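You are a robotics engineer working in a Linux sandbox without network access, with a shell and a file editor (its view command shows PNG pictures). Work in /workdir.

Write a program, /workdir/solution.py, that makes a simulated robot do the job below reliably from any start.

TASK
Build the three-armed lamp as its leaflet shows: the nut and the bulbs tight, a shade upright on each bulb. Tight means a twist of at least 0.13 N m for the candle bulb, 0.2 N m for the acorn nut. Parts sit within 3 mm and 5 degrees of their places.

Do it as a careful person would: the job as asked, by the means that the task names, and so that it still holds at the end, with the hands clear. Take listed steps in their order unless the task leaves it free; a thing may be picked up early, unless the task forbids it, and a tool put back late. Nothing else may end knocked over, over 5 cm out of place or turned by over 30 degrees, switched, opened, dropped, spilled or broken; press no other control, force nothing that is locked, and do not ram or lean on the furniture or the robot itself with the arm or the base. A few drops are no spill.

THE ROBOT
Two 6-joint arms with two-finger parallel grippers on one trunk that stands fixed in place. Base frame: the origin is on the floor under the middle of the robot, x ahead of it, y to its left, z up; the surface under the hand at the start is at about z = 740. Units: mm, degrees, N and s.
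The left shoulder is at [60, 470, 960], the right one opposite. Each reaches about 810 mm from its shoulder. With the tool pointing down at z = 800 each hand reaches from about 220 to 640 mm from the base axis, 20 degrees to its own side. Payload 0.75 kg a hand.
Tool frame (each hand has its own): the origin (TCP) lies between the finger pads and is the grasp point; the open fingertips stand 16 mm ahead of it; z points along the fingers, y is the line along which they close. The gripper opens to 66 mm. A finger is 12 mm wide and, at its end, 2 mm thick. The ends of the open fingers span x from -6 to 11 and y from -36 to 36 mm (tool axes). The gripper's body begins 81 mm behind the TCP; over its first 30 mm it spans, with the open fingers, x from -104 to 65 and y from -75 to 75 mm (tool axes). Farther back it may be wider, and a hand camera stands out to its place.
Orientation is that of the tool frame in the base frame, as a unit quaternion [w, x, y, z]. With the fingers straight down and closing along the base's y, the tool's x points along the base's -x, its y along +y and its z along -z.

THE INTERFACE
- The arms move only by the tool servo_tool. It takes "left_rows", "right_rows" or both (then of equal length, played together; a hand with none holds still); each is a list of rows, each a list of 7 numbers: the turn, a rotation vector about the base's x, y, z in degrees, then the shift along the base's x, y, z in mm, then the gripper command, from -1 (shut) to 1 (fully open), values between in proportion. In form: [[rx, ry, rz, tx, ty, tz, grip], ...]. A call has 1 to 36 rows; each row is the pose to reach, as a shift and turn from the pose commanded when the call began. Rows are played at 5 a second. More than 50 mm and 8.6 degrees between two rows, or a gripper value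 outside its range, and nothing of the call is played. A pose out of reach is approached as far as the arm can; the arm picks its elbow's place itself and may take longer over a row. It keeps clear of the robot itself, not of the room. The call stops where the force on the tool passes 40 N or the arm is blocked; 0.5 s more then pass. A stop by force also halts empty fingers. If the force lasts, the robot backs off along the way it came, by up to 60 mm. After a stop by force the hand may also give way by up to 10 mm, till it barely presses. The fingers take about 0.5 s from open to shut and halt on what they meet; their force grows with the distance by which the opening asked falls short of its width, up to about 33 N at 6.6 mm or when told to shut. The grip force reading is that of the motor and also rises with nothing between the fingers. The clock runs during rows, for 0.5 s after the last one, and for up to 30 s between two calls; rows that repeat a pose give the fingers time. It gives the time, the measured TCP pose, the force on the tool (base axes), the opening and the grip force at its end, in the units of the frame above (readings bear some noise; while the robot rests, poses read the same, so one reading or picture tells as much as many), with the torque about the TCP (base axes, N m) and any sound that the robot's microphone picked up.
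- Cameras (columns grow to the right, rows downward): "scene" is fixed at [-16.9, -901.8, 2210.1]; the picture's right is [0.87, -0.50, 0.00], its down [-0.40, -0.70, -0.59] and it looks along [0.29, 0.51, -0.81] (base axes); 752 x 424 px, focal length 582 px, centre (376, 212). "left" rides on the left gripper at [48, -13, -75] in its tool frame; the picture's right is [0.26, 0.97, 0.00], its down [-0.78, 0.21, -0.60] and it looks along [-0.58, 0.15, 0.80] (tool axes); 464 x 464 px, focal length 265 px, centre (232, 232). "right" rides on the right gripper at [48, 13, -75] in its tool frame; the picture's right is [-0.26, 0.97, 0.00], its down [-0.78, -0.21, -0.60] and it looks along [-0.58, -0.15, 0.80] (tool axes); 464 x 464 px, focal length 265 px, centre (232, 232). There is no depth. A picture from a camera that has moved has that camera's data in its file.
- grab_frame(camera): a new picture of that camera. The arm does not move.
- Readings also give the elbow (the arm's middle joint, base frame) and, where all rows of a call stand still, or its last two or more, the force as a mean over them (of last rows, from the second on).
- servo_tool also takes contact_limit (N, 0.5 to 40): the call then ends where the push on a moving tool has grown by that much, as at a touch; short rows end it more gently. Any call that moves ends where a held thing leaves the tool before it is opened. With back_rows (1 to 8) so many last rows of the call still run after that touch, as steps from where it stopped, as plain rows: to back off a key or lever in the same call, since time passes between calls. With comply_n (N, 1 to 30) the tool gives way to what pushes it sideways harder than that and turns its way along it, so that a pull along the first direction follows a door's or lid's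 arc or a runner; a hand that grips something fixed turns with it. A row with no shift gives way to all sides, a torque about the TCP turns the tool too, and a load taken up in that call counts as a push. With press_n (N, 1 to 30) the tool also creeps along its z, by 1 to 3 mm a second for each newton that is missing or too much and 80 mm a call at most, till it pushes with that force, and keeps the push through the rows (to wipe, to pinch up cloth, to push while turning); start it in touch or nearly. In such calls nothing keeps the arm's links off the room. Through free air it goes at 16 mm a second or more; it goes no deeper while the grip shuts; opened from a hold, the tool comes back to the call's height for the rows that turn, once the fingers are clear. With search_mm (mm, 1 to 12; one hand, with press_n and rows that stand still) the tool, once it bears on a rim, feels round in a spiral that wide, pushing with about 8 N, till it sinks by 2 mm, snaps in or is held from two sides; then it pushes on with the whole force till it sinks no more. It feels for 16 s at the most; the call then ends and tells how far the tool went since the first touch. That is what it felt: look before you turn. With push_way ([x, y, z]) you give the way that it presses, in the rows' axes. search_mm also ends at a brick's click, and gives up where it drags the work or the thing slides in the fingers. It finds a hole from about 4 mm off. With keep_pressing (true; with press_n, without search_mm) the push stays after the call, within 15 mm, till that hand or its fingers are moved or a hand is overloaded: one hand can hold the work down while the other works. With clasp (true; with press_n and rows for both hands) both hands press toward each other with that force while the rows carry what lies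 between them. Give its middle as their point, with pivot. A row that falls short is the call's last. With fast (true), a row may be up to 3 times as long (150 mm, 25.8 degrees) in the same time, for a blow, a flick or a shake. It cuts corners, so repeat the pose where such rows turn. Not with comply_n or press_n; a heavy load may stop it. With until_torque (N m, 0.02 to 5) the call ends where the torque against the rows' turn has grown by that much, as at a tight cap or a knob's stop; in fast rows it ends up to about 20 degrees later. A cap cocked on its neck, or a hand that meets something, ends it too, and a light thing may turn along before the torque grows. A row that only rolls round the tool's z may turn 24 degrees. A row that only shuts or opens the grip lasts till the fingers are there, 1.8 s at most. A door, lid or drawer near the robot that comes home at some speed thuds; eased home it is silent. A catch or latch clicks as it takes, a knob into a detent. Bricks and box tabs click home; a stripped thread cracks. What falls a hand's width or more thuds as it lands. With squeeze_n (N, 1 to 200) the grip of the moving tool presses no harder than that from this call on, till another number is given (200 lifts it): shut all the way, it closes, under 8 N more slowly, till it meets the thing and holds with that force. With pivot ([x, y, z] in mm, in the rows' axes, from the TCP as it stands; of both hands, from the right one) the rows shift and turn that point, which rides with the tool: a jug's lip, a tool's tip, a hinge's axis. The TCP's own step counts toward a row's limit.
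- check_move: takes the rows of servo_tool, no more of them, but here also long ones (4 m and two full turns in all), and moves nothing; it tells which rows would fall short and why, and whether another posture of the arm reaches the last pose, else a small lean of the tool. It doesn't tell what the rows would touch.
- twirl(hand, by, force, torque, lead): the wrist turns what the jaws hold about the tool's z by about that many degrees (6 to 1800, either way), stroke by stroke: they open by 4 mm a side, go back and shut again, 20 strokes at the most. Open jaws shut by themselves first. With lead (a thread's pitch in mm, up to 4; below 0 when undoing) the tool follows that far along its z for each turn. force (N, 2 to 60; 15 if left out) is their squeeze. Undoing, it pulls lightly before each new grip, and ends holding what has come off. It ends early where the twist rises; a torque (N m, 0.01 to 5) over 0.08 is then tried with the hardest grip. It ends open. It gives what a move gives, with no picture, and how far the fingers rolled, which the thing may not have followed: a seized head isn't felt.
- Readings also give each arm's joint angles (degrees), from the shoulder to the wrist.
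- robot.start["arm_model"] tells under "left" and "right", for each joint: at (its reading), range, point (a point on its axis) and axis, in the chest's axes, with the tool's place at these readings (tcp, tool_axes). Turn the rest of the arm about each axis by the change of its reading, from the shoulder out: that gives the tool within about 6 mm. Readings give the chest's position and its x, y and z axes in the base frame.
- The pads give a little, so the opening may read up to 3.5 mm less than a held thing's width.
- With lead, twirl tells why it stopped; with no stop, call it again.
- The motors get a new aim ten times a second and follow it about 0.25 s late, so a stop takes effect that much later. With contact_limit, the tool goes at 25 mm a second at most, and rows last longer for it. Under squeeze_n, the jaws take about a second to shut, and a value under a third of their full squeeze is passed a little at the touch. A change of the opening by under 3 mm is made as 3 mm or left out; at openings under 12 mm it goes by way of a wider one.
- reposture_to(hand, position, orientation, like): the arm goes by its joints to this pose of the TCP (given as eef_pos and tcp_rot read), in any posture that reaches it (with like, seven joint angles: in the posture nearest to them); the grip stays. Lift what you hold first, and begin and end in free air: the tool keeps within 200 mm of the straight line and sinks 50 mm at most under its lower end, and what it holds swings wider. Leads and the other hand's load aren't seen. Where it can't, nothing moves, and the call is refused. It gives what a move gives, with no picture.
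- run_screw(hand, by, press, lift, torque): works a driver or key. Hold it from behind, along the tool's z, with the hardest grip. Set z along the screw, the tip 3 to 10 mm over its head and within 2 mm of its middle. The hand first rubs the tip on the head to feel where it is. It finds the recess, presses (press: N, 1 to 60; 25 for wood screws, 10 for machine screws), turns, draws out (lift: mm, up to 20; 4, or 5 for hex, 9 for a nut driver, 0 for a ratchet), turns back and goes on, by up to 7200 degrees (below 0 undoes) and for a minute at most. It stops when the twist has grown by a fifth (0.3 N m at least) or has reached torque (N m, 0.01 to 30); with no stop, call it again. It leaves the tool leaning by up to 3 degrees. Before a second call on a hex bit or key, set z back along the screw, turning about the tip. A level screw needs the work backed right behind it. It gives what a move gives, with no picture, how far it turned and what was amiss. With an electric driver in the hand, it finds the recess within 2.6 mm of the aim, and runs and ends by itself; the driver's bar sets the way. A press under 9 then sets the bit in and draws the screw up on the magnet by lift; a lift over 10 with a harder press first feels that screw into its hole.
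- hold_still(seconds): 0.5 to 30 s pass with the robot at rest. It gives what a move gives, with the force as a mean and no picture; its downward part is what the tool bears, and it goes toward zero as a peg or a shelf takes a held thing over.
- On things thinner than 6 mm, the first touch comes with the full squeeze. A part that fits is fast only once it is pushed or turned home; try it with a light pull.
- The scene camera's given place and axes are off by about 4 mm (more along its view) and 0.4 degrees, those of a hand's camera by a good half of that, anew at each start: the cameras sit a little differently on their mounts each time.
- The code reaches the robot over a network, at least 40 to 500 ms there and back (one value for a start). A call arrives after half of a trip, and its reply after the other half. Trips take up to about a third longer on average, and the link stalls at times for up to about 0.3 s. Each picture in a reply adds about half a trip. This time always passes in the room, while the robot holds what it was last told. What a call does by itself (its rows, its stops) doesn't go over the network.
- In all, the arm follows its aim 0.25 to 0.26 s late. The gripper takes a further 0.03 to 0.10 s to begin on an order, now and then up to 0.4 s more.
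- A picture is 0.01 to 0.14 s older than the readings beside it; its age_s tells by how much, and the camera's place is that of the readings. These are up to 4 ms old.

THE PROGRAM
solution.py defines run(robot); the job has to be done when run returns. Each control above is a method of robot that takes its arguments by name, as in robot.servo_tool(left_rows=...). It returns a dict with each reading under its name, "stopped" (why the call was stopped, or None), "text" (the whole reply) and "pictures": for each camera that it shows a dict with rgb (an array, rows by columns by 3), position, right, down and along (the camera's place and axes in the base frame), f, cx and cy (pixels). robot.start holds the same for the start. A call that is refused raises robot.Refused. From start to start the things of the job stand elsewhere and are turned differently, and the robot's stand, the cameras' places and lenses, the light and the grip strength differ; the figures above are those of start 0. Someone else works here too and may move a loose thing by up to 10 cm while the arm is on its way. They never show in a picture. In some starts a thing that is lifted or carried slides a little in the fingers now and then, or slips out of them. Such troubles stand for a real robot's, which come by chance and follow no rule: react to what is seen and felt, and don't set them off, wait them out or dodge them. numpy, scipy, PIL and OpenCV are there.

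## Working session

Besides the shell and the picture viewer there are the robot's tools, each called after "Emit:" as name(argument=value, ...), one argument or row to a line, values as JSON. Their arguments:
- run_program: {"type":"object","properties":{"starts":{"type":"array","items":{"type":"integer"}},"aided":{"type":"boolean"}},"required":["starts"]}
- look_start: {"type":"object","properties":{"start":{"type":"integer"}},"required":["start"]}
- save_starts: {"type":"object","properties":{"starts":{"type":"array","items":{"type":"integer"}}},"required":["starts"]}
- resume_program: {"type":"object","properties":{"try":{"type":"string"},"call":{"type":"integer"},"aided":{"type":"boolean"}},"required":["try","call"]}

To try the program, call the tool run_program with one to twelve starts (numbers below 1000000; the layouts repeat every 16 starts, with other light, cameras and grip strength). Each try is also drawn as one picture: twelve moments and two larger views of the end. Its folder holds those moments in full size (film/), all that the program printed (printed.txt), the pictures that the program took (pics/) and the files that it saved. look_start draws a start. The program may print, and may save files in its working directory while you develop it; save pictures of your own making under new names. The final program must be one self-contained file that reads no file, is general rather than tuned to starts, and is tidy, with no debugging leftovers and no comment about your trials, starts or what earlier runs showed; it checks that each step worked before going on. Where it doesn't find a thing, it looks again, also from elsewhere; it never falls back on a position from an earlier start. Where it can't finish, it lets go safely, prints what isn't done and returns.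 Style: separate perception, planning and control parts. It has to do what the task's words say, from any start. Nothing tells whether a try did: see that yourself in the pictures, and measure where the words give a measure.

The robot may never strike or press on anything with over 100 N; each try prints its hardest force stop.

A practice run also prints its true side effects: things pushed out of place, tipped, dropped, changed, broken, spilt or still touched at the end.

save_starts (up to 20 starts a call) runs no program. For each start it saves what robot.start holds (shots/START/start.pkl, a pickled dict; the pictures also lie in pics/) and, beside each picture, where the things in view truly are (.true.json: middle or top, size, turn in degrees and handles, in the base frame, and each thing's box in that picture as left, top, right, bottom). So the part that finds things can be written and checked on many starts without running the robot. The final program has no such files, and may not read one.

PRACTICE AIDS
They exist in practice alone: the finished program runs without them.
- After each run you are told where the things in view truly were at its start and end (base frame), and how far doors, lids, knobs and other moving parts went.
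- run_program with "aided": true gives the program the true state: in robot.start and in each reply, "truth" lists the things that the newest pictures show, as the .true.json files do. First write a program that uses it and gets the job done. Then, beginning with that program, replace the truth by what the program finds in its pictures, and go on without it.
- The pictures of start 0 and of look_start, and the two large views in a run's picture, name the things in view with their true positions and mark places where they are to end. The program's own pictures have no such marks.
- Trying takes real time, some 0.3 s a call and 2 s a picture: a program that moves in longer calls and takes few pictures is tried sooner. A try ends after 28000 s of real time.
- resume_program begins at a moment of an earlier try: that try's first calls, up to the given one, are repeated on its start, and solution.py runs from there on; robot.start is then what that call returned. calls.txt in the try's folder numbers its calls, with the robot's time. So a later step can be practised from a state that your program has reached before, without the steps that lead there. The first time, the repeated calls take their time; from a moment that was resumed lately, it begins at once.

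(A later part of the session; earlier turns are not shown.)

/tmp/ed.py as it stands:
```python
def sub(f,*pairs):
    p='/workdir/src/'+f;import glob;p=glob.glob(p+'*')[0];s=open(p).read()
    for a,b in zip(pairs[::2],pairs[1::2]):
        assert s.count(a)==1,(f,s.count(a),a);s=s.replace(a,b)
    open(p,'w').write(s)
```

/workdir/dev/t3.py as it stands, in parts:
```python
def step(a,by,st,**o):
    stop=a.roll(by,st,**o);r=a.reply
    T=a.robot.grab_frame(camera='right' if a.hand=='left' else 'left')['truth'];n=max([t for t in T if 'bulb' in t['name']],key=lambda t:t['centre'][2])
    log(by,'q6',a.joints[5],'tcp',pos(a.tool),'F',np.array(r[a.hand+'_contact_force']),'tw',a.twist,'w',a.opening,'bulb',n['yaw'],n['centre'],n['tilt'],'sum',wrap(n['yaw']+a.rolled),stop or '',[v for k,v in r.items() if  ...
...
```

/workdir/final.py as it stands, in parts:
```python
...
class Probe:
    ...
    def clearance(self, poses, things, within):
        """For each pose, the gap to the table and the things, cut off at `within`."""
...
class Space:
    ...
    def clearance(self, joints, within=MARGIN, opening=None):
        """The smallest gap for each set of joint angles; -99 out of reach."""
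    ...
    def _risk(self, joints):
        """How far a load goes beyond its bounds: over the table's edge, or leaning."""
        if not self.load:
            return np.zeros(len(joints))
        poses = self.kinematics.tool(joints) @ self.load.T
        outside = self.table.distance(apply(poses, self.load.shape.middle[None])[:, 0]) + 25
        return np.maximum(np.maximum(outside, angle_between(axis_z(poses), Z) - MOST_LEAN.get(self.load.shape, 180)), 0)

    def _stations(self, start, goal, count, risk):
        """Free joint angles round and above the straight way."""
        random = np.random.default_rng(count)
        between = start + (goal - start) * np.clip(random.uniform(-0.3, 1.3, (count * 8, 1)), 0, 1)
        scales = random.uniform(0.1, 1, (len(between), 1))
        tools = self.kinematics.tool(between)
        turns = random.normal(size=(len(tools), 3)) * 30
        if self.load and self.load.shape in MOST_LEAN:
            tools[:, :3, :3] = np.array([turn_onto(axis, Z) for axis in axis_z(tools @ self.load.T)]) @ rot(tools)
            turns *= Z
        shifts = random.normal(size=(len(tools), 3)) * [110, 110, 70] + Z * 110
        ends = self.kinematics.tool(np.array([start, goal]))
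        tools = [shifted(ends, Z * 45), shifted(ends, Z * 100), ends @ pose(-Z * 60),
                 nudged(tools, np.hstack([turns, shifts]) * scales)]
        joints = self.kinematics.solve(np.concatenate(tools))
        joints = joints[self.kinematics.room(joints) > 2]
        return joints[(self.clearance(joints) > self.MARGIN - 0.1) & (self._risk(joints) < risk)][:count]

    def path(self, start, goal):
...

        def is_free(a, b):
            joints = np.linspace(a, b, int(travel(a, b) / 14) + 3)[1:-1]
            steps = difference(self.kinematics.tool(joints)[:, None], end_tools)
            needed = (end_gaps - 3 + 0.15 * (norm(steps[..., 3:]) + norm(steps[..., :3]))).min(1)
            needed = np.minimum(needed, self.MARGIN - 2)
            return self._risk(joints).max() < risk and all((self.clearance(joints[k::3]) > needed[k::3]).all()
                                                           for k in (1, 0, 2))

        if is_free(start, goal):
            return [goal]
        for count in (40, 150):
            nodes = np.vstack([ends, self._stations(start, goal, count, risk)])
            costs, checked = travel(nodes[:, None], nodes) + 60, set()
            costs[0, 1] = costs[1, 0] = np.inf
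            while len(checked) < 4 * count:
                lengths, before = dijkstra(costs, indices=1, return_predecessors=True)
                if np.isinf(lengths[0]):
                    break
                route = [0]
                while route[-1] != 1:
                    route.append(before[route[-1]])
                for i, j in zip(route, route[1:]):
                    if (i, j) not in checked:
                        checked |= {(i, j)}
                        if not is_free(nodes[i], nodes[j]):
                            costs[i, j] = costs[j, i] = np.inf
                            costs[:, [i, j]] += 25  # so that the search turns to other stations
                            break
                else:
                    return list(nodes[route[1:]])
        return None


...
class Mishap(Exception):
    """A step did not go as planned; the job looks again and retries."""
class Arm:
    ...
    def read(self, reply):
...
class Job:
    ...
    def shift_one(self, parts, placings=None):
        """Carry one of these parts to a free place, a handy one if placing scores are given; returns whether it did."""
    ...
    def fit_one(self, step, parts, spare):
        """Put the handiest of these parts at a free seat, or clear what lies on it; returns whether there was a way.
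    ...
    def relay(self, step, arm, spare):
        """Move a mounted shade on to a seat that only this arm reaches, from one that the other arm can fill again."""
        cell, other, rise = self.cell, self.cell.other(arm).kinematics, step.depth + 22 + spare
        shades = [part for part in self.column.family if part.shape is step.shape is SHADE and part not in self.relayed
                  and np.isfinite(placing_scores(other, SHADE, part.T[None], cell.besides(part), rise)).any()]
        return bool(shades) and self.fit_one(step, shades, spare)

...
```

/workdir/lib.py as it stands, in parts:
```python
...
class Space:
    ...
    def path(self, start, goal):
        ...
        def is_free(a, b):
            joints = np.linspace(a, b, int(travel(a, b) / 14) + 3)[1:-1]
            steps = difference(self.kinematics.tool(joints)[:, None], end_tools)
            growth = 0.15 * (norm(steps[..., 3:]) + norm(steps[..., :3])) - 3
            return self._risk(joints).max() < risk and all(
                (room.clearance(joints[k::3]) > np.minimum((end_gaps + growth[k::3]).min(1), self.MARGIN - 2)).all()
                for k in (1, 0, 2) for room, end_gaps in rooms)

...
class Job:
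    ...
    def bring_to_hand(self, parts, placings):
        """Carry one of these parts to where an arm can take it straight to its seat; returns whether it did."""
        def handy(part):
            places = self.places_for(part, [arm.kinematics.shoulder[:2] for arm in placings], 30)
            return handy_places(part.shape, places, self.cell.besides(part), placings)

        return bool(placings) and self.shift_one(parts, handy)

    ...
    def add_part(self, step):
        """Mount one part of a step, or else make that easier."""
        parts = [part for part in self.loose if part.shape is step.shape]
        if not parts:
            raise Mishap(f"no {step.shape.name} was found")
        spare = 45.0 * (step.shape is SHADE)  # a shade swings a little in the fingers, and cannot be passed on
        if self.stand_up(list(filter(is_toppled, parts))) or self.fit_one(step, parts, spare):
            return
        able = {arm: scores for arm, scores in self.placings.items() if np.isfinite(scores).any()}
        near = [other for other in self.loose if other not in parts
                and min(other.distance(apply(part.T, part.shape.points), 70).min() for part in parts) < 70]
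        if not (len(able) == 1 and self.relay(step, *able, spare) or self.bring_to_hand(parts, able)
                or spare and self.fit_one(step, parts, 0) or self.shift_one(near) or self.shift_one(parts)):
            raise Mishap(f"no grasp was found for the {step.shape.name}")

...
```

```bash
cd /workdir && cat src/i_grasps.py && cat dev/behind.py && cat dev/dry.py
```

```text
# ======================================================================================
# Planning: grasps, hand-overs and viewpoints
# ======================================================================================

OPEN = 66.0
STAND_OFF = 55.0
LIFT = 45.0
FINGER_MIDDLE = 2.5
SIDE_OVERLAP = 60.0
PASSING = 7.0  # what a hand-over takes off a plan's score
SPINS = pose(R=about(Z, np.arange(0, 360, 15)))
ALOFT = pose(Z * 2000)

Grasp = collections.namedtuple("Grasp", "T width mounts give")


def pinches(place, tilts, depth):
    """Tool poses that close along a place's y, coming from its z side tilted towards its x side."""
    ways = -heading(0, 90 - np.asarray(tilts, float))
    turns = np.concatenate([frame(ways, Y), frame(ways, -Y)])
    return place @ pose(R=turns) @ pose([-FINGER_MIDDLE, 0, -depth])


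def opening_for(widths):
    return np.minimum(widths + 15, OPEN)


class Grasps:
    """The kinds of grasp on a part: tool poses in its frame, with widths, merits and whether they serve for mounting.

    For a round part each kind stands for all its spins about the part's axis. The jaws may shut by `give` more than
    a width. A part that has to stay upright is `sided`: it cannot be carried through a whole roll of the wrist, so
    each kind comes twice, once for either side of the roll's range.
    """

    def __init__(self, shape, *families, spins=SPINS, give=5.5, sided=False):
        self.spins, self.give = spins if shape.round else SPINS[:1], give
        self.poses = np.concatenate([family[0].reshape(-1, 4, 4) for family in families])
        columns = [np.concatenate([np.resize(family[k], family[0].size // 16) for family in families])
                   for k in (1, 2, 3)]
        part = [Thing(shape, ALOFT)]
        fits = hand_clearance(ALOFT @ self.poses, columns[0] + 3, part, 3) > 0
        for back in (0, 15, 30, 45):
            fits &= hand_clearance(ALOFT @ self.poses @ pose(-Z * back), opening_for(columns[0]), part, 3) > 1.5
        kinds = np.repeat(np.nonzero(fits)[0], 1 + sided)
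        self.poses, self.widths, self.merits, self.mounts = (column[kinds] for column in (self.poses, *columns))
        self.sides = np.resize([1, -1], len(kinds)) * sided

    def scores(self, space, parts, rise, kinds=slice(None)):
        """Scores for each of the part's poses, each spin and each kind."""
        tools = parts[..., None, None, :, :] @ self.spins[:, None] @ self.poses[kinds]
        scores = reach_scores(space, tools, self.widths[kinds], rise)
        return np.where(space.kinematics.solve(tools)[..., 5] * self.sides[kinds] < -SIDE_OVERLAP, -np.inf, scores)

    def one(self, spin, kind):
        return Grasp(self.spins[spin] @ self.poses[kind], self.widths[kind], self.mounts[kind], self.give)


@functools.cache
def grasps_of(shape):
    """The grasps on a shape, laid out round the places where the fingers can pinch it."""
    def across(height, width, depths):
        return [(pinches(pose(Z * height), range(0, 181, 15), depth), width, (depths[0] - depth) / 4, True)
                for depth in depths]

    if shape is COLUMN:
        return Grasps(shape, (SOCKETS[:, None] @ pinches(pose([2, 0, -11]), range(-30, 76, 15), 8), 18.1, 0.0, False),
                      (SPINS[:, None] @ pinches(pose(Z * 108), range(0, 76, 15), 8), 7.8, -4.0, False))
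    if shape is ARM:
        block_, bow = pose([4.5, 0, 7.5]), pose([66, 0, -26.6], about(Y, 90))
        return Grasps(shape, (pinches(block_, range(-30, 31, 15), 10.5), 13.1, 2.0, True),
                      *((HOLDER @ SPINS[:, None] @ pinches(pose(Z * 29), range(0, 136, 15), depth), 20.7, merit, False)
                        for depth, merit in ((5, 0.0), (9, -1.0))),
                      (bow @ SPINS[:, None] @ pinches(pose(), range(60, 121, 15), 11), 8.5, -4.0, False))
    if shape is SHADE:
        walls = {tilt: pose([25.4 - abs(tilt) / 50, tilt / 9, 73.6], about(Y, abs(tilt) / 10 - 17.5) @ about(Z, -90))
                 for tilt in range(-45, 46, 15)}
        return Grasps(shape, *((pinches(wall, [tilt], 4 + abs(tilt) / 11), 6.5, -(tilt / 30) ** 2, True)
                               for tilt, wall in walls.items()),
                      spins=SPINS[[3, 4, 5, 11, 12, 13, 19, 20, 21]], sided=True)
    return Grasps(shape, *{
        COVER: across(5.5, 51.6, (12.5,)) + across(7, 51.6, (12.5,)),
        NUT: across(12, 24.5, (6, 9)),
        SLEEVE: across(23.9, 28, (7, 10)),
        BULB: across(43, 35.3, (2, 6, 9))}[shape])


def is_toppled(thing):
    return thing.shape is SHADE and axis_z(thing.T)[2] < 0.5


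@functools.cache
def righting_grasps():
    """Grasps across a shade's narrow end, with which a toppled one is turned round or stood up."""
    return Grasps(SHADE, *((pinches(pose(Z * height), tilts, 11), 62.0, 0.0, False)
                           for height, tilts in ((73, range(45, 91, 9)), (76, (99, 108)))),
                  spins=pose(R=about(Z, np.arange(0, 360, 7.5))), give=9)


# Where a lying part is gripped: the height, the width there, and how much wider it is at 30 degrees askew.
GIRTHS = {NUT: (13, 24.5, 6), SLEEVE: (23.9, 28, 11), BULB: (43, 35.3, 5)}


def odd_grasps(thing, space):
    """Fingertip grasps, only good for shifting, on a round part that is far off or hemmed in: askew or lengthwise."""
    (height, width, more), length = GIRTHS[thing.shape], 2 * thing.shape.middle[2]
    random, count = np.random.default_rng(4), 60000
    ways = heading(random.uniform(0, 360, count), np.degrees(np.arcsin(random.uniform(-1, -0.3, count))))
    turns = rot(thing.T).T @ frame(ways, np.cross(Z, ways)) @ about(Z, random.uniform(0, 360, count))
    skews = np.abs(90 - angle_between(turns[..., 1], Z))
    along = (skews > 80) & (length < 55)
    heights = np.where(along, length / 2, height + random.uniform(-3, 3, count))
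    poses = pose(np.outer(heights, Z), turns) @ pose([-FINGER_MIDDLE, 0, -11.5])
    widths = np.where(along, length + 1, width + more * skews / 30)
    merits = -4 - np.where(along, 90 - skews, skews) / 10
    tools = thing.T @ poses
    joints = space.kinematics.solve(tools)
    usable = (along | (skews < 32)) & (np.abs(tools[:, 2, 1]) < 0.5) & (space.kinematics.room(joints) > 1)
    rows = np.nonzero(usable)[0][:6000]
    rows = np.append(rows[space.clearance(joints[rows], 2, opening_for(widths[rows])) > 0.5][:1000], 0)
    return Grasps(thing.shape, (poses[rows], widths[rows], merits[rows], False), spins=SPINS[:1], give=14)


def comfort(kinematics, tools):
    """A score for tool poses: far from the joints' ends, the wrist not turned over, and not leaning much."""
    joints, lean = kinematics.solve(tools), angle_between(axis_z(tools), -Z)
    return np.minimum(kinematics.room(joints), 12) / 3 - (lean / 45) ** 2 - 3 * ramp(np.abs(joints[..., 3]), 70, 150)


def stand_off(tools):
    """Where the hand waits before it goes in to these poses, and after it has let go."""
    return shifted(tools @ pose(-Z * STAND_OFF), Z * 15)


def reach_scores(space, tools, widths, rise):
    """Scores of tool poses that are entered or left with open fingers, and with shut ones from `rise` above."""
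    flat, widths = tools.reshape(-1, 4, 4), np.broadcast_to(widths, tools.shape[:-2]).ravel()
    scores = np.full(len(flat), -np.inf)
    rows = np.nonzero((space.kinematics.room(space.kinematics.solve(flat)) > 1) & (axis_z(flat)[:, 2] < 0.3))[0]
    gaps = space.line_clearance(flat[rows], -axis_z(flat[rows]) * STAND_OFF, 4, opening=opening_for(widths[rows]))
    rows, gaps = rows[gaps > 0.5], gaps[gaps > 0.5]
    gaps = np.minimum(gaps, space.clearance(space.kinematics.solve(stand_off(flat[rows])), 14, OPEN) - 6)
    gaps = np.minimum(gaps, space.line_clearance(flat[rows], Z * rise, 3, opening=widths[rows]))
    ease = 3 * np.log(np.maximum(gaps, 0.5) / 8) + comfort(space.kinematics, flat[rows])
    scores[rows] = np.where(gaps > 0.5, ease, -np.inf)
    return scores.reshape(tools.shape[:-2])


def placing_scores(kinematics, shape, goals, things, rise):
    """For each goal and kind of grasp on a part, the score of the best way to mount the part there."""
    grasps = grasps_of(shape)
    scores = np.full((len(goals), len(grasps.poses)), -np.inf)
    scores[:, grasps.mounts] = grasps.scores(Space(kinematics, things, OPEN), goals, rise, grasps.mounts).max(1)
    return scores


def hardest_first(shape, parts, placings):
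    """Merits for the goals: the most for the one hardest for the arm that is likely to mount the later parts."""
    middle = np.mean([part.middle for part in parts], 0)
    arms = sorted(placings, key=lambda arm: norm(arm.kinematics.shoulder - middle))
    ease = np.maximum(placings[arms[shape is ARM]].max(1), -3)
    return 1.5 * (ease.min() - ease)


def burial(thing, things):
    """From 0 to 1, how surely a part would take one of the things with it as it is lifted."""
    lifted = shifted(thing.T, np.outer([10, 20, 30, LIFT], Z))
    return ramp(load_probe(thing.shape).clearance(lifted, things, 2).min(), 0, -3)


def lift_for(thing, things):
    """How far a part has to rise to come clear of what it lies in or sits on."""
    heights = np.array([90] if is_toppled(thing) else [LIFT, 65, 90])
    return heights[load_probe(thing.shape).clearance(shifted(thing.T, np.outer(heights, Z)), things, 6).argmax()]


def picking_scores(kinematics, thing, grasps, things, tried):
    """Scores for each spin and kind of grasp on a part where it lies; tool poses tried before count less."""
    scores = grasps.scores(Space(kinematics, things, OPEN), thing.T, lift_for(thing, things)) + grasps.merits
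    for tool in tried:
        steps = difference(thing.T @ grasps.spins[:, None] @ grasps.poses, tool)
        scores -= 3 * ramp(norm(steps[..., :3]) + norm(steps[..., 3:]), 50, 10)
    return scores - 8 * burial(thing, things)


def passing_scores(shape, holding, width, wanted):
    """Scores for each spin and kind of the wanted grasps on a part, while another hand holds it and then lets go."""
    grasps, giver = grasps_of(shape), ALOFT @ holding
    spins, kinds = np.nonzero(np.isfinite(np.tile(wanted, (len(grasps.spins), 1))))
    tools, gaps = ALOFT @ grasps.spins[spins] @ grasps.poses[kinds], np.full(len(kinds), 12.0)
    for back, opens in itertools.product((0, 25, STAND_OFF), ("taker", "giver")):
        rows, moved = gaps > 2, pose(-Z * back)
        if opens == "taker":
            gap = hand_clearance(tools[rows] @ moved, opening_for(grasps.widths[kinds[rows]]),
                                 hand_body(giver, width), 12)
        else:
            gap = hand_clearance(tools[rows], grasps.widths[kinds[rows]],
                                 hand_body(giver @ moved, opening_for(width)), 12)
        gaps[rows] = np.minimum(gaps[rows], gap)
    scores = np.full((len(grasps.spins), len(wanted)), -np.inf)
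    scores[spins, kinds] = np.where(gaps > 2, wanted[kinds] + 3 * np.log(np.maximum(gaps, 2) / 12), -np.inf)
    return scores


def taking_scores(shape, own, givers):
    """How welcome each kind of grasp is to a hand that takes a part over: to mount it, or else to pass it back.

    `own` and `givers` are the two hands' placing scores.
    """
    grasps = grasps_of(shape)
    if np.isfinite(own).any() or np.isinf(givers).all() or shape.round:
        return own + grasps.merits
    relays = np.where(grasps.mounts, -np.inf, grasps.merits) - PASSING
    return np.max([passing_scores(shape, grasps.poses[k], grasps.widths[k], relays + givers[k] + grasps.merits[k])[0]
                   for k in np.nonzero(np.isfinite(givers))[0]], 0)


def plan_pick(arms, thing, things, placings, tried):
    """Score, arm and grasp for picking a part up so that this arm can mount it, or else can pass it on."""
    grasps, best = grasps_of(thing.shape), (-np.inf, None, None)
    scores = {arm: picking_scores(arm.kinematics, thing, grasps, things, tried) for arm in arms}
    for arm in arms:
        totals = scores[arm] + placings[arm]
        if totals.max() > best[0]:
            best = totals.max(), arm, grasps.one(*np.unravel_index(totals.argmax(), totals.shape))
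    for arm, other in (arms, arms[::-1]) if thing.shape is not SHADE else ():
        wanted = taking_scores(thing.shape, placings[other], placings[arm]) - PASSING
        for kind in np.argsort(-scores[arm].max(0))[:12 if thing.shape.round else 60]:
            if scores[arm][:, kind].max() + wanted.max() <= best[0]:
                break
            grasp = grasps.one(scores[arm][:, kind].argmax(), kind)
            total = scores[arm][:, kind].max() + passing_scores(thing.shape, grasp.T, grasp.width, wanted).max()
            if total > best[0]:
                best = total, arm, grasp
    return best


def plan_shift(arms, thing, things, places, tried):
    """Score, arm, grasp and place for carrying a part to one of these places, of which the first are best."""
    best, usual = (-np.inf, None, None, None), righting_grasps() if is_toppled(thing) else grasps_of(thing.shape)
    for odd, arm in itertools.product((False, True), arms) if len(places) else ():
        if odd and (best[0] > -4 or thing.shape not in GIRTHS):
            break
        grasps = odd_grasps(thing, Space(arm.kinematics, things, OPEN)) if odd else usual
        scores = picking_scores(arm.kinematics, thing, grasps, things, tried)
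        for spin, kind in zip(*np.unravel_index(np.argsort(-scores, axis=None)[:25], scores.shape)):
            if scores[spin, kind] + 4 <= best[0]:
                break
            grasp = grasps.one(spin, kind)
            totals = reach_scores(Space(arm.kinematics, things, OPEN), places @ grasp.T, grasp.width, LIFT)
            totals += scores[spin, kind] - np.linspace(0, 3, len(places))
            if totals.max() > best[0]:
                best = totals.max(), arm, grasp, places[totals.argmax()]
    return best


def handy_places(shape, places, things, placings):
    """The places from which an arm could take a part straight to its seat, by the placing scores; best first."""
    grasps, scores = grasps_of(shape), np.full(len(places), -np.inf)
    for arm, placing in placings.items():
        kinds = np.argsort(-placing)[:min(16, np.isfinite(placing).sum())]
        totals = grasps.scores(Space(arm.kinematics, things, OPEN), places, LIFT, kinds) + placing[kinds]
        scores = np.maximum(scores, totals.max((1, 2), initial=-np.inf))
    return places[np.argsort(-scores)[:np.isfinite(scores).sum()]]


def plan_place(arm, holding, goals, things, rise, merits=0.0):
    """The best goal, spun as need be, at which the arm can put a load that it holds at that tool pose; or None."""
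    goals = goals[:, None] @ (SPINS if arm.load.shape.round else SPINS[:1])
    tools = goals @ holding
    scores = reach_scores(Space(arm.kinematics, things, OPEN), tools, arm.opening, rise) + np.reshape(merits, (-1, 1))
    joints = np.nan_to_num(arm.kinematics.solve(tools))
    scores -= travel(joints, arm.joints) / 600
    if arm.load.shape in MOST_LEAN:
        scores -= 20 * ramp(np.abs(joints[..., 5] - arm.joints[5]), 150, 260)
    return goals.reshape(-1, 4, 4)[scores.argmax()] if np.isfinite(scores).any() else None


WOUND_BACK = -160.0


def plan_thread_grip(arms, point, things):
    """The arm that can best turn something about the plumb line through a point: with its tool pose and stand-off."""
    best = -np.inf, None
    for arm in arms:
        kinematics = arm.kinematics
        tool = pose(point, frame(-Z, Y))
        tool = tool @ pose(R=about(Z, WOUND_BACK - np.nan_to_num(kinematics.solve(tool)[5]) * kinematics.signs[5]))
        joints = kinematics.solve(np.array([tool, kinematics.backed(tool, STAND_OFF + 10)]))
        room = kinematics.room(joints)
        if room[0] > best[0] and room[0] > 0 and Space(kinematics, things, OPEN).clearance(joints)[1] > 6:
            best = room[0], (arm, tool, joints[1])
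    return best[1]


def viewpoints(camera, space, start, points, screens, others, distance, lowest):
    """Joint angles from which the camera sees some points well past the screens, best first.

    `others` are places that they have been seen from; a view from another side is worth more.
    """
    random, target, count = np.random.default_rng(2), points.mean(0), 2500
    sights = -heading(random.uniform(0, 360, count), random.uniform(lowest, 75, count))
    eyes = target - sights * distance * random.uniform(0.9, 1.8, (count, 1))
    aims = frame(sights, random.normal(size=(count, 3)) * 0.7 - Z)
    aims = aims @ turn(random.uniform([-20, -12, 0], [0, 12, 0], (count, 3)))
    joints = camera.kinematics.solve(pose(eyes, aims) @ inverse(camera.mount))
    cramped = ramp(camera.kinematics.room(joints), 10, 3)
    costs = travel(joints, start) / 400 + 4 * norm(eyes - target) / distance + cramped
    for other in others:
        costs += 4 * np.abs(dot(sights, unit(target - other))) ** 3
    rows = np.nonzero(camera.kinematics.room(joints) > 3)[0]
    rows = rows[np.argsort(costs[rows])]
    rows = rows[space.clearance(joints[rows]) > space.MARGIN - 1][:70]
    costs = costs[rows] + [9 * hidden(points, eye, screens).mean() for eye in eyes[rows]]
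    return joints[rows[np.argsort(costs)]]


def hand_overs(giver, taker, things, table, wanted):
    """Ways to pass the giver's load on, best first: the giver's joints and the taker's grasp.

    `wanted` scores the kinds of grasp for the taker.
    """
    load, grasps = giver.load, grasps_of(giver.load.shape)
    merits = passing_scores(load.shape, inverse(load.T), giver.opening, wanted)
    spins, kinds = np.unravel_index(np.argsort(-merits, axis=None)[:min(24, np.isfinite(merits).sum())], merits.shape)

    random = np.random.default_rng(3)
    middles = random.uniform([280, -200, 850], [540, 200, 1080], (9000, 3))
    poses = pose(middles, Rotation.random(len(middles), random_state=random).as_matrix()) @ pose(-load.shape.middle)
    joints = giver.kinematics.solve(poses @ inverse(load.T))
    scores = np.minimum(giver.kinematics.room(joints), 20) / 5 - middles[:, 2] / 80 - travel(joints, giver.joints) / 500
    scores -= 3 * ramp(table.distance(middles), -70, 0) + 3 * ramp(np.abs(joints[:, 3]), 70, 150)
    usable = giver.kinematics.room(joints) > 6
    usable[usable] = Space(giver.kinematics, things, giver.opening, load).clearance(joints[usable], 30) > 28
    poses, joints, scores = poses[usable], joints[usable], scores[usable]

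    tools = poses[:, None] @ grasps.spins[spins] @ grasps.poses[kinds]
    near, far = (taker.kinematics.solve(tools @ pose(-Z * back)) for back in (0, STAND_OFF))
    room = np.minimum(taker.kinematics.room(near), taker.kinematics.room(far))
    totals = scores[:, None] + merits[spins, kinds] + np.minimum(room, 20) / 5 - 3 * ramp(np.abs(near[..., 3]), 70, 150)
    totals[~((room > 6) & (np.abs(near - far).max(-1) < 40))] = -np.inf
    ranking = np.argsort(-totals, axis=None)[:min(300, np.isfinite(totals).sum())]
    for i, j in zip(*np.unravel_index(ranking, totals.shape)):
        ends, grasp = np.array([near[i, j], far[i, j]]), grasps.one(spins[j], kinds[j])
        retreat = giver.kinematics.solve(giver.kinematics.tool(joints[i]) @ pose(-Z * STAND_OFF))
        body = arm_body(giver.kinematics, joints[i], giver.opening)
        if (Space(taker.kinematics, things, OPEN).clearance(ends).min() > 20
                and Space(taker.kinematics, body, opening_for(grasp.width)).clearance(ends).min() > 2
                and Space(giver.kinematics, things, OPEN).clearance(retreat[None])[0] > 15
                and np.abs(retreat - joints[i]).max() < 40):
            yield joints[i], grasp
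import sys;args=sys.argv[1:];sys.argv=sys.argv[:1]
src=open('/workdir/dev/dry.py').read();exec(src[:src.index("if __name__")])
_p=Space.path
def path(s,a,b):
    r=_p(s,a,b)
    if r is None and s.load:OUT.append(f'<gaps {s.clearance(np.array([a,b]))} risk {s._risk(np.array([a,b]))} {a} {b}>')
    return r
Space.path=path
for n in map(int,args):
    rng=np.random.default_rng(n)
    job=make(10);c=job.cell;c.wary=False;job.upset=False;col=c.column;fixed=c.besides(col,*job.loose)
    col.move_to(pose([375,197,740]+rng.normal(size=3)*[5,5,0],about(Z,66+rng.normal()*4)));c.things=fixed+[col];job.site=col.T
    for step in STEPS:
        for j,(anchor,seat) in enumerate(step.free_seats(col)):
            if step.shape is not SHADE:
                p=Thing(step.shape,anchor.T@seat@pose(-Z*(step.thread.length if step.thread else 0)));anchor.riders.append(p);c.things.append(p);job.tight.append(p)
    for xy in ((623,-99),(637,-282),(479,-88)):c.things.append(Thing(SHADE,pose([*(xy+rng.normal(size=2)*6),740],about(Z,rng.uniform(0,360)))))
    t0=time.time();log("lamp",pos(col.T),[b.middle for b in col.family if b.shape is BULB])
    import io,contextlib
    with contextlib.redirect_stdout(sys.stdout if V else io.StringIO()):job.work()
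    print(n,f'{time.time()-t0:.0f}s',' '.join(OUT),job.undone() or '',flush=True)
"""dry run of the planning: python dev/dry.py layouts..."""
import os,sys,pickle,time,traceback,types
os.chdir('/tmp')
exec(open('/workdir/lib.py').read())
np.set_printoptions(precision=1,suppress=True,linewidth=220)
SH={s.name:s for s in (LEAFLET,COLUMN,SHADE,ARM_RACK,BULB_RACK,SLEEVE_BOARD,ARM,COVER,BULB,SLEEVE,NUT,HOLDER_ON_PAN)}
LAY=pickle.load(open('/workdir/dev/layouts.pkl','rb'));START=pickle.load(open('/workdir/shots/0/start.pkl','rb'))
V=int(os.environ.get('V',0));OUT=[];JOB=[None];STAT={}
def log(*a):
    s=' '.join(str(round(float(x),1) if isinstance(x,(float,np.floating)) else x) for x in a)
    if V:print(s,flush=True)
def note(*a,pictures=(),things=(),trace=False):
    k=str(a[0]).strip()
    if k in('fetch','hand over','haul','MISHAP','tighten') or V>1:log(*a)
    if k=='fetch':OUT.append(a[1][:2]+a[3][0].upper()+('~' if round(a[7],1)!=a[7] or a[7] in(36.85,48.8) else '')+(f'({a[5].max():.0f})' if a[5].max()<-3 else ''))
    if k=='hand over':OUT[-1]+='>'
    if k=='haul':OUT.append('H'+a[1][0].upper()+str(a[6][:2].round().astype(int)))
    if k=='MISHAP':OUT.append(f'[{a[1]}]')
    if trace:log('      at',' < '.join(f'{f.name}' for f in traceback.extract_tb(sys.exc_info()[2])[::-1]))
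def mark(job):pass
def _follow(s,w,pace=1.0):
    STAT['travel']+=sum(travel(a,b) for a,b in zip([s.joints,*w],w));s.joints=np.array(w[-1]);return True
def _slide(s,goal,pace=0.4,**o):
    start=s.tool;dense=s.kinematics.solve(nudged(start,np.linspace(0,1,20)[:,None]*difference(goal,start)))
    if not np.abs(np.diff(dense,axis=0)).max()<20:raise Mishap(f"the {s.hand} arm cannot go straight there")
    if s.kinematics.room(dense).min()<-0.5:OUT.append(f'[room {s.kinematics.room(dense).min():.1f} in {sys._getframe(2).f_code.co_name}]')
    c=JOB[0].cell;g=Space(s.kinematics,c.things+c.other(s).body,s.opening).clearance(dense).min()
    if g<0.3:OUT.append(f'[gap {g:.1f} in {sys._getframe(2).f_code.co_name}]');log(OUT[-1])
    s.joints=dense[-1]
def _settle(s,goal,*a,**k):
    q=s.kinematics.solve(goal)
    if np.isnan(q).any():raise Mishap('cannot reach')
    s.joints=q;return 0.5
def _open(s,o):s.opening=float(o)
W=[0]
def _shut(s,f):s.opening=W[0]
def _press(s,f,rows=5,**o):
    if TARGET[0] is not None:s.joints=s.kinematics.solve(TARGET[0]@inverse(s.load.T))
def _haul(s,tools,f):s.joints=s.kinematics.solve(tools[-1])
def _roll(s,by,step=22,**o):s.joints=s.joints+np.eye(6)[5]*by*s.kinematics.signs[5]
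Arm.follow,Arm.slide,Arm.settle,Arm.open_to,Arm.shut,Arm.press,Arm.haul,Arm.roll=_follow,_slide,_settle,_open,_shut,_press,_haul,_roll
Arm.pin=lambda s:None;Arm.bear_down=lambda s,d:None;Arm.twist=0.0
def _snap(c,arm):STAT['pics']+=1;return types.SimpleNamespace(tool=arm.tool,T=arm.camera.place(arm.joints),camera=arm.camera)
Cell.snap=_snap;Cell.refit=lambda *a,**k:True
_view=Cell.view
def view(c,*a,**k):
    r=_view(c,*a,**k)
    if not r:OUT.append(f'[no view in {sys._getframe(1).f_code.co_name}]')
    return r
Cell.view=view
def measure_load(cell,arm):return [cell.snap(arm),cell.snap(cell.other(arm))]
_go_round=go_round
def go_round(arm,tool,width):W[0]=float(width);return _go_round(arm,tool,width)
TARGET=[None];_lower=lower
def lower(cell,arm,step,anchor,seat,target):
    TARGET[0]=target
    try:return _lower(cell,arm,step,anchor,seat,target)
    finally:TARGET[0]=None
def verify(t,*a):return Thing(t.shape,t.T)
def stroke(arm,thread,idle):return 0.35
def lies_reversed(*a):return False
def look_again(cell):cell.wary=False;cell.spots=[]
_put=put_down
def put_down(cell,arm,goal):
    t=arm.source;_put(cell,arm,goal);t.move_to(goal);OUT[-1]+='v'
if 'review' in dir(Job):Job.review=lambda s:True
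def make(n):
    job=Job(types.SimpleNamespace(start=START));c=job.cell;things,tb=LAY[n]
    c.things=[Thing(SH[k],T) for k,T in things];c.backdrop=types.SimpleNamespace(table=Hull(CLOTH,tb))
    for a in c.arms:a.joints=SURVEY[-1].copy()
    JOB[0]=job;OUT.clear();STAT.update(travel=0,pics=0);return job
if __name__=='__main__':
  import io,contextlib
  for n in map(int,sys.argv[1:]):
    job=make(n);t=time.time()
    try:
        with contextlib.redirect_stdout(sys.stdout if V else io.StringIO()):job.work()
    except Exception:traceback.print_exc()
    print(n,f'{time.time()-t:.0f}s',int(STAT['travel']/1000),'m',STAT['pics'],'pics',' '.join(OUT),'UNDONE' if job.undone() else '',job.undone() or '',flush=True)
```

```bash
cd /workdir && cat src/p_cell.py src/q_looking.py src/r_handling.py
```

```text
# ======================================================================================
# Control: two arms among the things on the table
# ======================================================================================

PARKED = np.array([20, -25, 125, 0, 70, 0.0])
UNSEEN = Thing(Shape("unseen", [box(DARK, (150, 900), (-750, 750), (400, TABLE_Z + 120))], gap=400.0), pose())


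class Cell:
    """The two arms, and what is known of the things on the table."""

    def __init__(self, robot):
        self.arms = [Arm(robot, hand) for hand in HANDS]
        self.calibration = Calibration({arm.hand: arm.camera for arm in self.arms})
        self.backdrop, self.things = None, []
        self.wary = True  # something may be on the table that is not among the things
        self.spots = []  # places where something may have changed
        self.tried = []  # tool poses at which a grip was tried

    @property
    def table(self):
        return self.backdrop.table if self.backdrop else None

    @property
    def column(self):
        for thing in self.things:
            if thing.shape is COLUMN:
                return thing
        raise Mishap("the column was not found")

    def other(self, arm):
        return self.arms[arm is self.arms[0]]

    def besides(self, *things):
        return [thing for thing in self.things if thing not in things]

    def space(self, arm, extra=()):
        things = self.things + self.other(arm).body + [UNSEEN] * self.wary + list(extra)
        return Space(arm.kinematics, things, arm.opening, arm.load, self.table)

    def go(self, arm, goal, *further):
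        """Move an arm to joint angles round everything; the other arm makes room for these and the further ones."""
        other, goals = self.other(arm), np.array([goal, *further])
        if arm.kinematics.room(goal) < -2:
            raise Mishap(f"the {arm.hand} arm cannot reach that far")
        against, alone = (Space(arm.kinematics, things, arm.opening, arm.load).clearance(goals)
                          for things in (other.body, []))
        if (against < alone).any() and not other.load:
            self.park(other)
        path = self.space(arm).path(arm.joints, goal)
        if path is None and not other.load:
            self.park(other)
            path = self.space(arm).path(arm.joints, goal)
        if path is None or not arm.follow(path, 0.6 if arm.load else 1.0):
            raise Mishap(f"no way was found for the {arm.hand} arm")

    def back_off(self, arm):
        """Take a hand that is close to something straight away from it."""
        goal = self.space(arm).retreat(arm.joints)
        if goal is not None:
            arm.slide(goal, 0.25)

    def park(self, arm):
        goal = np.append(PARKED[:5], np.clip(arm.joints[5], -90, 90))
        path = self.space(arm).path(arm.joints, goal) if travel(arm.joints, goal) > 40 else None
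        if path:
            arm.follow(path)

    def view(self, arm, points, eyes=(), ahead=(), subject=None, distance=150.0, lowest=12.0):
        """Take an empty hand to where its camera sees the points, from another side than these eyes did.

        It keeps clear of the other arm, also at its joint angles `ahead`. Returns whether there is such a place.
        """
        other = self.other(arm)
        arm.open_to(OPEN)
        space = self.space(arm, [thing for joints in ahead for thing in arm_body(other.kinematics, joints, OPEN)])
        screens = self.besides(subject) + arm_body(other.kinematics, other.joints, other.opening)
        points = np.reshape(points, (-1, 3))
        for goal in viewpoints(arm.camera, space, arm.joints, points, screens, eyes, distance, lowest)[:3]:
            path = self.space(arm).path(arm.joints, goal)
            if path and arm.follow(path):
                return True
        return False

    def snap(self, arm):
        picture = arm.picture()
        if self.calibration.grain:
            self.calibration.register(picture)
        return picture

    def screens(self, *things):
        """What may hide these things: the other things and the hands."""
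        return self.besides(*things) + [thing for arm in self.arms for thing in arm.body]

    def refit(self, thing, pictures, slack, reaches=(6, 4, 2, 2)):
        """Bring a thing's pose up to date from fresh pictures; returns whether they show it there."""
        screens = self.screens(*thing.family)
        fit = fit_pose(thing, pictures, screens, slack, reaches)
        seen = rated(thing, fit, pictures, screens)
        note("refit", thing.shape.name, difference(fit.T, thing.T), fit.shares, fit.counts, "q", seen.quality, pictures=pictures, things=[seen])
        if seen.quality > 0.3:
            thing.move_to(fit.T)
        return seen.quality > 0.3

    def locate(self, part, pictures):
        """Refit the lamp, then this part's branch, which has play in its socket; returns whether it was seen."""
        lamp = self.column
        lamp.move_to(levelled(lamp.T))
        found = self.refit(lamp, pictures, (0.6, 0.6, 3, 3, 3, 1), (8, 5, 3, 2, 2))
        for branch in lamp.riders:
            if branch.shape is ARM and part in branch.family:
                found = self.refit(branch, pictures, (0.7, 0.7, 1, 2, 2, 1))
        return found

    def lose(self, thing):
        """Forget where a loose part is, and look for it before going on."""
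        self.spots.append(thing.middle)
        self.things, self.wary = self.besides(thing), True
        return Mishap(f"the {thing.shape.name} is not where it should be")


# ======================================================================================
# Skills: looking over the table
# ======================================================================================

SURVEY = np.array([[35, 15, 83, 35, 81, 14], [42, 5, 99, 14, 68, 74], [38, 33, 63, -23, 49, 156],
                   [5, 42, 47, 31, 77, 157], [-19, 32, 58, 27, 81, 147], [-29, 32, 76, 67, 86, 45],
                   [40, -18, 120, -19, 90, -47], [8, -26, 138, -21, 69, -84]], float)


def survey(cell):
    """Pictures of the whole table from both hands; the first ones also calibrate the arms."""
    pictures = []
    for joints, arm in itertools.product(SURVEY, cell.arms):
        arm.open_to(OPEN)
        if Space(arm.kinematics, cell.things, OPEN).clearance(joints[None])[0] > 20:
            cell.go(arm, joints)
            pictures.append(cell.snap(arm))
    if cell.backdrop is None:
        cell.calibration.solve(pictures)
        cell.backdrop = Backdrop(pictures)
        cell.things = [cell.backdrop.leaflet]
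        note("calibration", cell.calibration.values.round(1))
    return pictures


def look_at(cell, spot, count):
    """Pictures of a spot from several sides, by the nearer hand."""
    arm = min(cell.arms, key=lambda arm: norm(arm.kinematics.shoulder - spot))
    if norm(pos(cell.other(arm).tool) - spot) < 330:
        cell.park(cell.other(arm))
    pictures = []
    for _ in range(count):
        if cell.view(arm, spot, [pos(picture.T) for picture in pictures], distance=230, lowest=35):
            pictures.append(cell.snap(arm))
    note("look at", spot, len(pictures))
    return pictures


def recheck(cell, pictures):
    """Update the things that the pictures show, and forget the loose parts that have gone."""
    mounted = [rider for thing in cell.things for rider in thing.family[1:]]
    for thing in cell.besides(*mounted):
        others, views = cell.besides(*thing.family), best_views(thing, pictures)
        if thing.shape is LEAFLET or sum(len(Sighting(thing, view, others).points) > 25 for view in views) < 2:
            continue
        seen = verify(thing, pictures, others)
        note("recheck", thing.shape.name, thing.middle, seen.middle - thing.middle, "q", seen.quality)
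        if seen.quality < 0.45 and thing.shape is COLUMN:
            seen = (find(COLUMN, 1, Votes(pictures, cell.backdrop, others), pictures, others) + [seen])[0]
        if seen.quality > 0.45:
            turns = pose(R=about(Z, np.arange(0, 360, STANDING.get(thing.shape, 360))))
            thing.move_to(min(seen.T @ turns, key=lambda T: norm(difference(T, thing.T)[:3])))
        elif thing.shape not in STANDING:
            cell.lose(thing)


def search(cell, pictures):
    """Find the missing things in the pictures, looking closer at what is doubtful; returns whether all are there."""
    settled, visited = cell.things, []
    hints = [Thing(step.shape, anchor.T @ seat) for lamp in cell.things if lamp.shape is COLUMN and lamp.riders
             for step in STEPS for anchor, seat in step.free_seats(lamp)]
    for _ in range(4):
        cell.things = take_stock(pictures, cell.backdrop, settled, hints)
        note("stock", [(t.shape.name, t.middle.round().tolist(), round(float(t.quality), 2)) for t in cell.things if t not in settled])
        short = [k for k, group in enumerate(STOCK) if lacking(group, cell.things)]
        spots = [thing.middle for thing in cell.things if not is_sure(thing)]
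        if short:
            spots = cell.spots + Votes(pictures, cell.backdrop, cell.things).leftovers(len(visited) + 2) + spots
        count = len(visited)
        for spot in spots:
            if len(visited) < count + 3 and all(norm(spot - other) > 60 for other in visited):
                visited.append(spot)
                pictures = pictures + look_at(cell, spot, 3)
        if len(visited) == count:
            break
        later = [shape for group in STOCK[min(short, default=9) + 1:] for shape in group]
        settled = [thing for thing in cell.things if thing in settled or is_sure(thing) and thing.shape not in later]
    for thing in cell.things:
        thing.quality = 1.0
    return not any(lacking(group, cell.things) for group in STOCK)


def look_again(cell):
    """Bring the things up to date: first round the spots where something happened, then everywhere."""
    cell.wary = True
    for arm in cell.arms:
        cell.back_off(arm)
    spots, cell.spots = cell.spots, []
    pictures = []
    for k, spot in enumerate(spots):
        if all(norm(spot - other) > 60 for other in spots[:k]):
            pictures += look_at(cell, spot, 4)
    recheck(cell, pictures)
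    if not pictures or not search(cell, pictures):
        pictures = survey(cell)
        recheck(cell, pictures)
        search(cell, pictures)
    cell.wary, cell.spots = False, []


# ======================================================================================
# Skills: taking, passing on and putting down
# ======================================================================================

SQUEEZE = {COLUMN: 200, ARM: 200, COVER: 25, NUT: 25, SLEEVE: 14, BULB: 14, SHADE: 10}
PIVOTS = [nudged(pose(), np.array(step, float)) for step in
          ([0, 14, 0, 0, 0, 0], [0, -14, 0, 0, 0, 0], [10, 0, 0, 0, 0, 0], [-10, 0, 0, 0, 0, 0], [0, 30, 0, 0, 0, 0],
           [0, -30, 0, 0, 0, 0], [0, 0, 0, 0, 0, 7], [0, 0, 0, 7, 0, 0], [0, 0, 0, -7, 0, 0])]


def withdraw(arm, opening):
    arm.open_to(opening)
    arm.load = None
    arm.glide(arm.kinematics.backed(arm.tool, STAND_OFF))


def go_round(arm, tool, width):
    """From the stand-off, bring the open fingers round something that wide; returns whether they got there."""
    arm.open_to(opening_for(width))
    entry = arm.kinematics.backed(tool, 24)
    arm.glide(entry)
    arm.settle(entry, tolerance=(2.0, 2.0, 3.0), tries=3)
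    arm.glide(tool @ pose(-Z * 2), 0.25)
    miss = arm.settle(tool, tolerance=(1.5, 1.4, 1.2))
    note("   around", miss, difference(arm.tool, tool))
    return miss < 3


def take(arm, thing, T, grasp):
    """Shut the hand on a thing that is at T by the arm's own readings."""
    if go_round(arm, T @ grasp.T, grasp.width):
        arm.shut(SQUEEZE[thing.shape])
    note("   shut", difference(arm.tool, T @ grasp.T), "width", grasp.width, arm.opening)
    if not max(grasp.width - grasp.give, 2.5) < arm.opening < grasp.width + 3.5:
        withdraw(arm, opening_for(grasp.width))
        raise Mishap(f"the {arm.hand} hand did not get its grip")
    in_hand = inverse(arm.tool) @ T
    arm.load, arm.source = Thing(thing.shape, shifted(in_hand, -Y * (in_hand @ grasp.T)[1, 3])), thing
    arm.held = arm.opening


def grip(cell, arm, thing, grasp):
    """Take hold of a thing where it stands, after a close look at it."""
    arm.open_to(OPEN)
    cell.go(arm, *arm.kinematics.solve(np.array([stand_off(thing.T @ grasp.T), thing.T @ grasp.T])))
    cell.spots = [thing.middle]
    picture = cell.snap(arm)
    if not cell.refit(thing, [picture], (2, 2, 3, 2, 2, 0.7)):
        raise Mishap(f"the {thing.shape.name} is not where it was")
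    cell.tried.append(thing.T @ grasp.T)
    if thing.shape is BULB and lies_reversed(thing, picture, cell.screens(thing)):
        thing.move_to(thing.T @ BULB.flip)
        raise Mishap("the bulb lies the other way round")
    take(arm, thing, arm.tool @ inverse(picture.tool) @ thing.T, grasp)
    cell.things.remove(thing)


def pick_up(cell, arm, part, grasp):
    grip(cell, arm, part, grasp)
    arm.glide(shifted(arm.tool, Z * lift_for(part, cell.things)), 0.3)


def let_go(cell, arm):
    """Open the hand and draw it back; returns what it held, among the things again."""
    thing = arm.source
    thing.move_to(arm.carried.T)
    cell.things.append(thing)
    cell.spots = [thing.middle]
    withdraw(arm, opening_for(arm.opening))
    return thing


def check_hold(cell, arm):
    """Feel whether the hand still holds its load; if not, keep clear of where that may be till it is looked for."""
    arm.shut(SQUEEZE[arm.load.shape])
    if arm.opening > max(0.8 * arm.held - 4, 2.0):
        return
    thing, last = arm.source, arm.carried
    if norm(last.middle - thing.middle) > 100:
        thing.move_to(last.T)
    cell.things.append(thing)
    cell.spots = [thing.middle, np.append(last.middle[:2], TABLE_Z + 20)]
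    arm.load, cell.wary = None, True


def measure_load(cell, arm):
    """Fit the pose of an arm's load in its hand to a picture from each hand; returns the pictures, made to agree."""
    pictures, shape = [cell.snap(arm), cell.snap(cell.other(arm))], arm.load.shape
    screens = cell.things + hand_body(arm.tool, arm.opening)
    fit = fit_pose(arm.load, pictures, screens, (6, 4), held=True)
    if fit.share < 0.6:
        starts = [fit.T] + [pivot @ arm.load.T for pivot in PIVOTS] + [arm.load.T @ shape.flip] * (shape is BULB)
        fit = best_fit(arm.load, starts, pictures, screens, (8, 5), held=True)
    pictures[0].T = shifted(pictures[0].T, fit.shift)
    note("   load", shape.name, difference(fit.T, arm.load.T), fit.shares, fit.counts, "shift", fit.shift, pictures=pictures, things=[Thing(shape, pictures[0].tool @ fit.T)])
    if fit.share < 0.3:
        raise Mishap(f"the {shape.name} does not sit in the hand as it should")
    arm.load.T = fit.T
    return pictures


def hand_over(cell, giver, wanted):
    """Pass the giver's load to the other hand, in one of the wanted grasps; returns that grasp."""
    taker, shape = cell.other(giver), giver.load.shape
    joints, grasp = next(hand_overs(giver, taker, cell.things, cell.table, wanted), (None, None))
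    if grasp is None:
        raise Mishap(f"no way was found to pass the {shape.name} to the {taker.hand} hand")
    note("hand over", shape.name, "to", taker.hand, pos(giver.kinematics.tool(joints)), grasp.width, grasp.mounts)
    cell.go(giver, joints)
    points = apply(giver.carried.T, shape.points[:6])
    cell.view(taker, points, [pos(giver.camera.place(giver.joints))], distance=170, lowest=-30)
    measure_load(cell, giver)
    cell.go(taker, taker.kinematics.solve(giver.carried.T @ grasp.T @ pose(-Z * STAND_OFF)))
    own, seen = measure_load(cell, giver)
    take(taker, giver.source, taker.tool @ inverse(seen.tool) @ own.tool @ giver.load.T, grasp)
    withdraw(giver, opening_for(giver.opening))
    cell.park(giver)
    return grasp


def fetch(cell, arm, part, grasp, goals, merits, rise):
    """Pick a part up, and pass it on till a hand holds it as one of the goals needs; returns that arm and goal."""
    pick_up(cell, arm, part, grasp)
    for _ in range(4):
        for holding in (inverse(arm.load.T), grasp.T) if grasp.mounts else ():
            goal = plan_place(arm, holding, goals, cell.things, rise, merits)
            if goal is not None:
                return arm, goal
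        placings = [(placing_scores(hand.kinematics, part.shape, goals, cell.things, rise) + merits[:, None]).max(0)
                    for hand in (cell.other(arm), arm)]
        grasp, arm = hand_over(cell, arm, taking_scores(part.shape, *placings)), cell.other(arm)
    raise Mishap(f"no way was found to put the {part.shape.name} in its place")


def put_down(cell, arm, goal):
    """Set the load gently on the table, and see where it has come to rest."""
    cell.go(arm, *arm.kinematics.solve(shifted(goal, np.outer([LIFT, 0], Z)) @ inverse(arm.load.T)))
    arm.glide(shifted(goal, Z * 7) @ inverse(arm.load.T), 0.3)
    arm.settle(shifted(goal, Z * 3) @ inverse(arm.load.T), tolerance=(2.0, 4.0, 1.5), tries=2)
    arm.press(2, 3)
    thing = let_go(cell, arm)
    arm.open_to(OPEN)
    if not cell.refit(thing, [cell.snap(arm)], (3, 3, 6, 5, 5, 1), (9, 6, 4, 2, 2)):
        raise cell.lose(thing)


def haul(cell, column, site):
    """Slide the heavy column towards its site, and see where it has got to."""
    plan = plan_haul(cell.arms, column, cell.besides(column), site)
    if plan is None:
        raise Mishap("no grasp was found to slide the column")
    arm, grasp, poses = plan
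    note("haul", arm.hand, grasp.width, pos(poses[0]), pos(poses[-1]), "site", pos(site), difference(site, column.T))
    cell.park(cell.other(arm))
    grip(cell, arm, column, grasp)
    arm.haul(poses @ inverse(poses[0]) @ arm.tool, unit(pos(poses[-1]) - pos(poses[0])) * 11 + Z * 6)
    let_go(cell, arm)
    column.move_to(levelled(column.T))
    arm.open_to(OPEN)
    pictures = [cell.snap(arm)]
    for viewer in (cell.other(arm), arm):
        if cell.view(viewer, column.middle, [pos(picture.T) for picture in pictures], subject=column, distance=190):
            pictures.append(cell.snap(viewer))
    seen = verify(column, pictures, cell.besides(column))
    note("hauled", difference(seen.T, column.T), "to site", difference(site, seen.T), seen.quality, pictures=pictures, things=[seen])
    if seen.quality < 0.45:
        raise Mishap("the column is not where it was slid to")
    column.move_to(seen.T)
```

```bash
cd /workdir && cat /tmp/ed.py && cat build.sh final.sh dry.sh && python - <<'E'
exec(open('/tmp/ed.py').read())
sub('h_', '''    def _stations(self, start, goal, count, risk):''', '''    def _stations(self, start, goal, count, risk, margin):''',
'''(self.clearance(joints) > self.MARGIN - 0.1) & (self._risk(joints) < risk)][:count]''', '''(self.clearance(joints) > margin - 0.1) & (self._risk(joints) < risk)][:count]''',
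'''        def is_free(a, b):''', '''        def is_free(a, b, margin):''',
'''.min(1), self.MARGIN - 2)).all()''', '''.min(1), margin - 2)).all()''',
'''        if is_free(start, goal):
            return [goal]
        for count in (40, 150):
            nodes = np.vstack([ends, self._stations(start, goal, count, risk)])''', '''        if is_free(start, goal, self.MARGIN):
            return [goal]
        for count, margin in ((40, self.MARGIN), (150, self.MARGIN), (120, 15.0)):
            nodes = np.vstack([ends, self._stations(start, goal, count, risk, margin)])''',
'''if not is_free(nodes[i], nodes[j]):''', '''if not is_free(nodes[i], nodes[j], margin):''')
sub('t_', '''        if not (len(able) == 1 and self.relay(step, *able, spare) or self.bring_to_hand(parts, able)
                or spare and self.fit_one(step, parts, 0) or self.shift_one(near) or self.shift_one(parts)):
            raise Mishap(f"no grasp was found for the {step.shape.name}")''', '''        lone = list(able) if len(able) == 1 else []
        if not (lone and self.relay(step, *lone, spare) or self.bring_to_hand(parts, able)
                or spare and (self.fit_one(step, parts, 0) or lone and self.relay(step, *lone, 0))
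                or self.shift_one(near) or self.shift_one(parts)):
            raise Mishap(f"no grasp was found for the {step.shape.name}")''')
E
./build.sh dev/h.py; cp final.py solution.py; export OMP_NUM_THREADS=1; (timeout 500 python dev/behind.py 18 & timeout 500 python dev/behind.py 22; wait) | cut -c1-400
```

```text
def sub(f,*pairs):
    p='/workdir/src/'+f;import glob;p=glob.glob(p+'*')[0];s=open(p).read()
    for a,b in zip(pairs[::2],pairs[1::2]):
        assert s.count(a)==1,(f,s.count(a),a);s=s.replace(a,b)
    open(p,'w').write(s)
#!/bin/bash
# build.sh [extra dev file]  -> solution.py ; lib.py always holds the sources alone
cd /workdir; cat src/[a-z]_*.py > lib.py; cat lib.py "$@" > solution.py
#!/bin/bash
# final.sh -> final.py : the sources without the development hooks
cd /workdir; cat src/[a-z]_*.py | grep -vE '^\s*(note\(.*\)|mark\(self\))$' > final.py
#!/bin/bash
export OMP_NUM_THREADS=1 OPENBLAS_NUM_THREADS=1; cd /workdir
python dev/dry.py 0 1 2 3 4 5 6 7 > /tmp/a 2>&1 & python dev/dry.py 8 9 10 11 12 13 14 15 >/tmp/b 2>&1; wait; cat /tmp/a /tmp/b
18 35s shL shRv shL shR 
22 47s shL shR(-5) shL shRv shL 
```

```bash
cd /workdir && export OMP_NUM_THREADS=1 OPENBLAS_NUM_THREADS=1; (timeout 570 python dev/behind.py $(seq 0 11) > /tmp/a & timeout 570 python dev/behind.py $(seq 12 23) > /tmp/b; wait); cat /tmp/a /tmp/b | cut -c1-300
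```

```text
0 31s shL [gap -1.8 in pick_up] shRv shL shRv shL 
1 33s shL shRv shL shRv shL 
2 6s shL shR(-6) shL shR 
3 28s shL shRv shL shR 
4 30s shL shRv shL shRv shL 
5 31s shL shRv shL shRv shL 
6 31s shL shRv shL shRv shL 
7 34s shL shRv shL shRv shL 
8 35s shL shRv shL shRv shL(-4) 
9 29s shL shRv shL shRv shL 
10 29s shL shRv shL shRv shL 
11 31s shL shRv shL shR 
12 28s shL [gap -1.5 in pick_up] shRv shL shRv shL 
13 13s shL shR(-6) shL shRv shR 
14 7s shL shR(-4) shL shR 
15 31s shL shRv shL shRv shL(-3) 
16 27s shL [gap -1.6 in go_round] [gap -4.2 in pick_up] shRv shL shRv shL 
17 27s shL shRv shL shRv shL 
18 37s shL shRv shL shR 
19 28s shL [gap -0.3 in pick_up] shRv shL shRv shL [gap 0.0 in pick_up] 
20 36s shL shRv shL shRv shL 
21 29s shL shRv shL shRv shL 
22 49s shL shR(-5) shL shRv shL 
23 29s shL shRv shL [gap -0.7 in pick_up] shRv shL 
```

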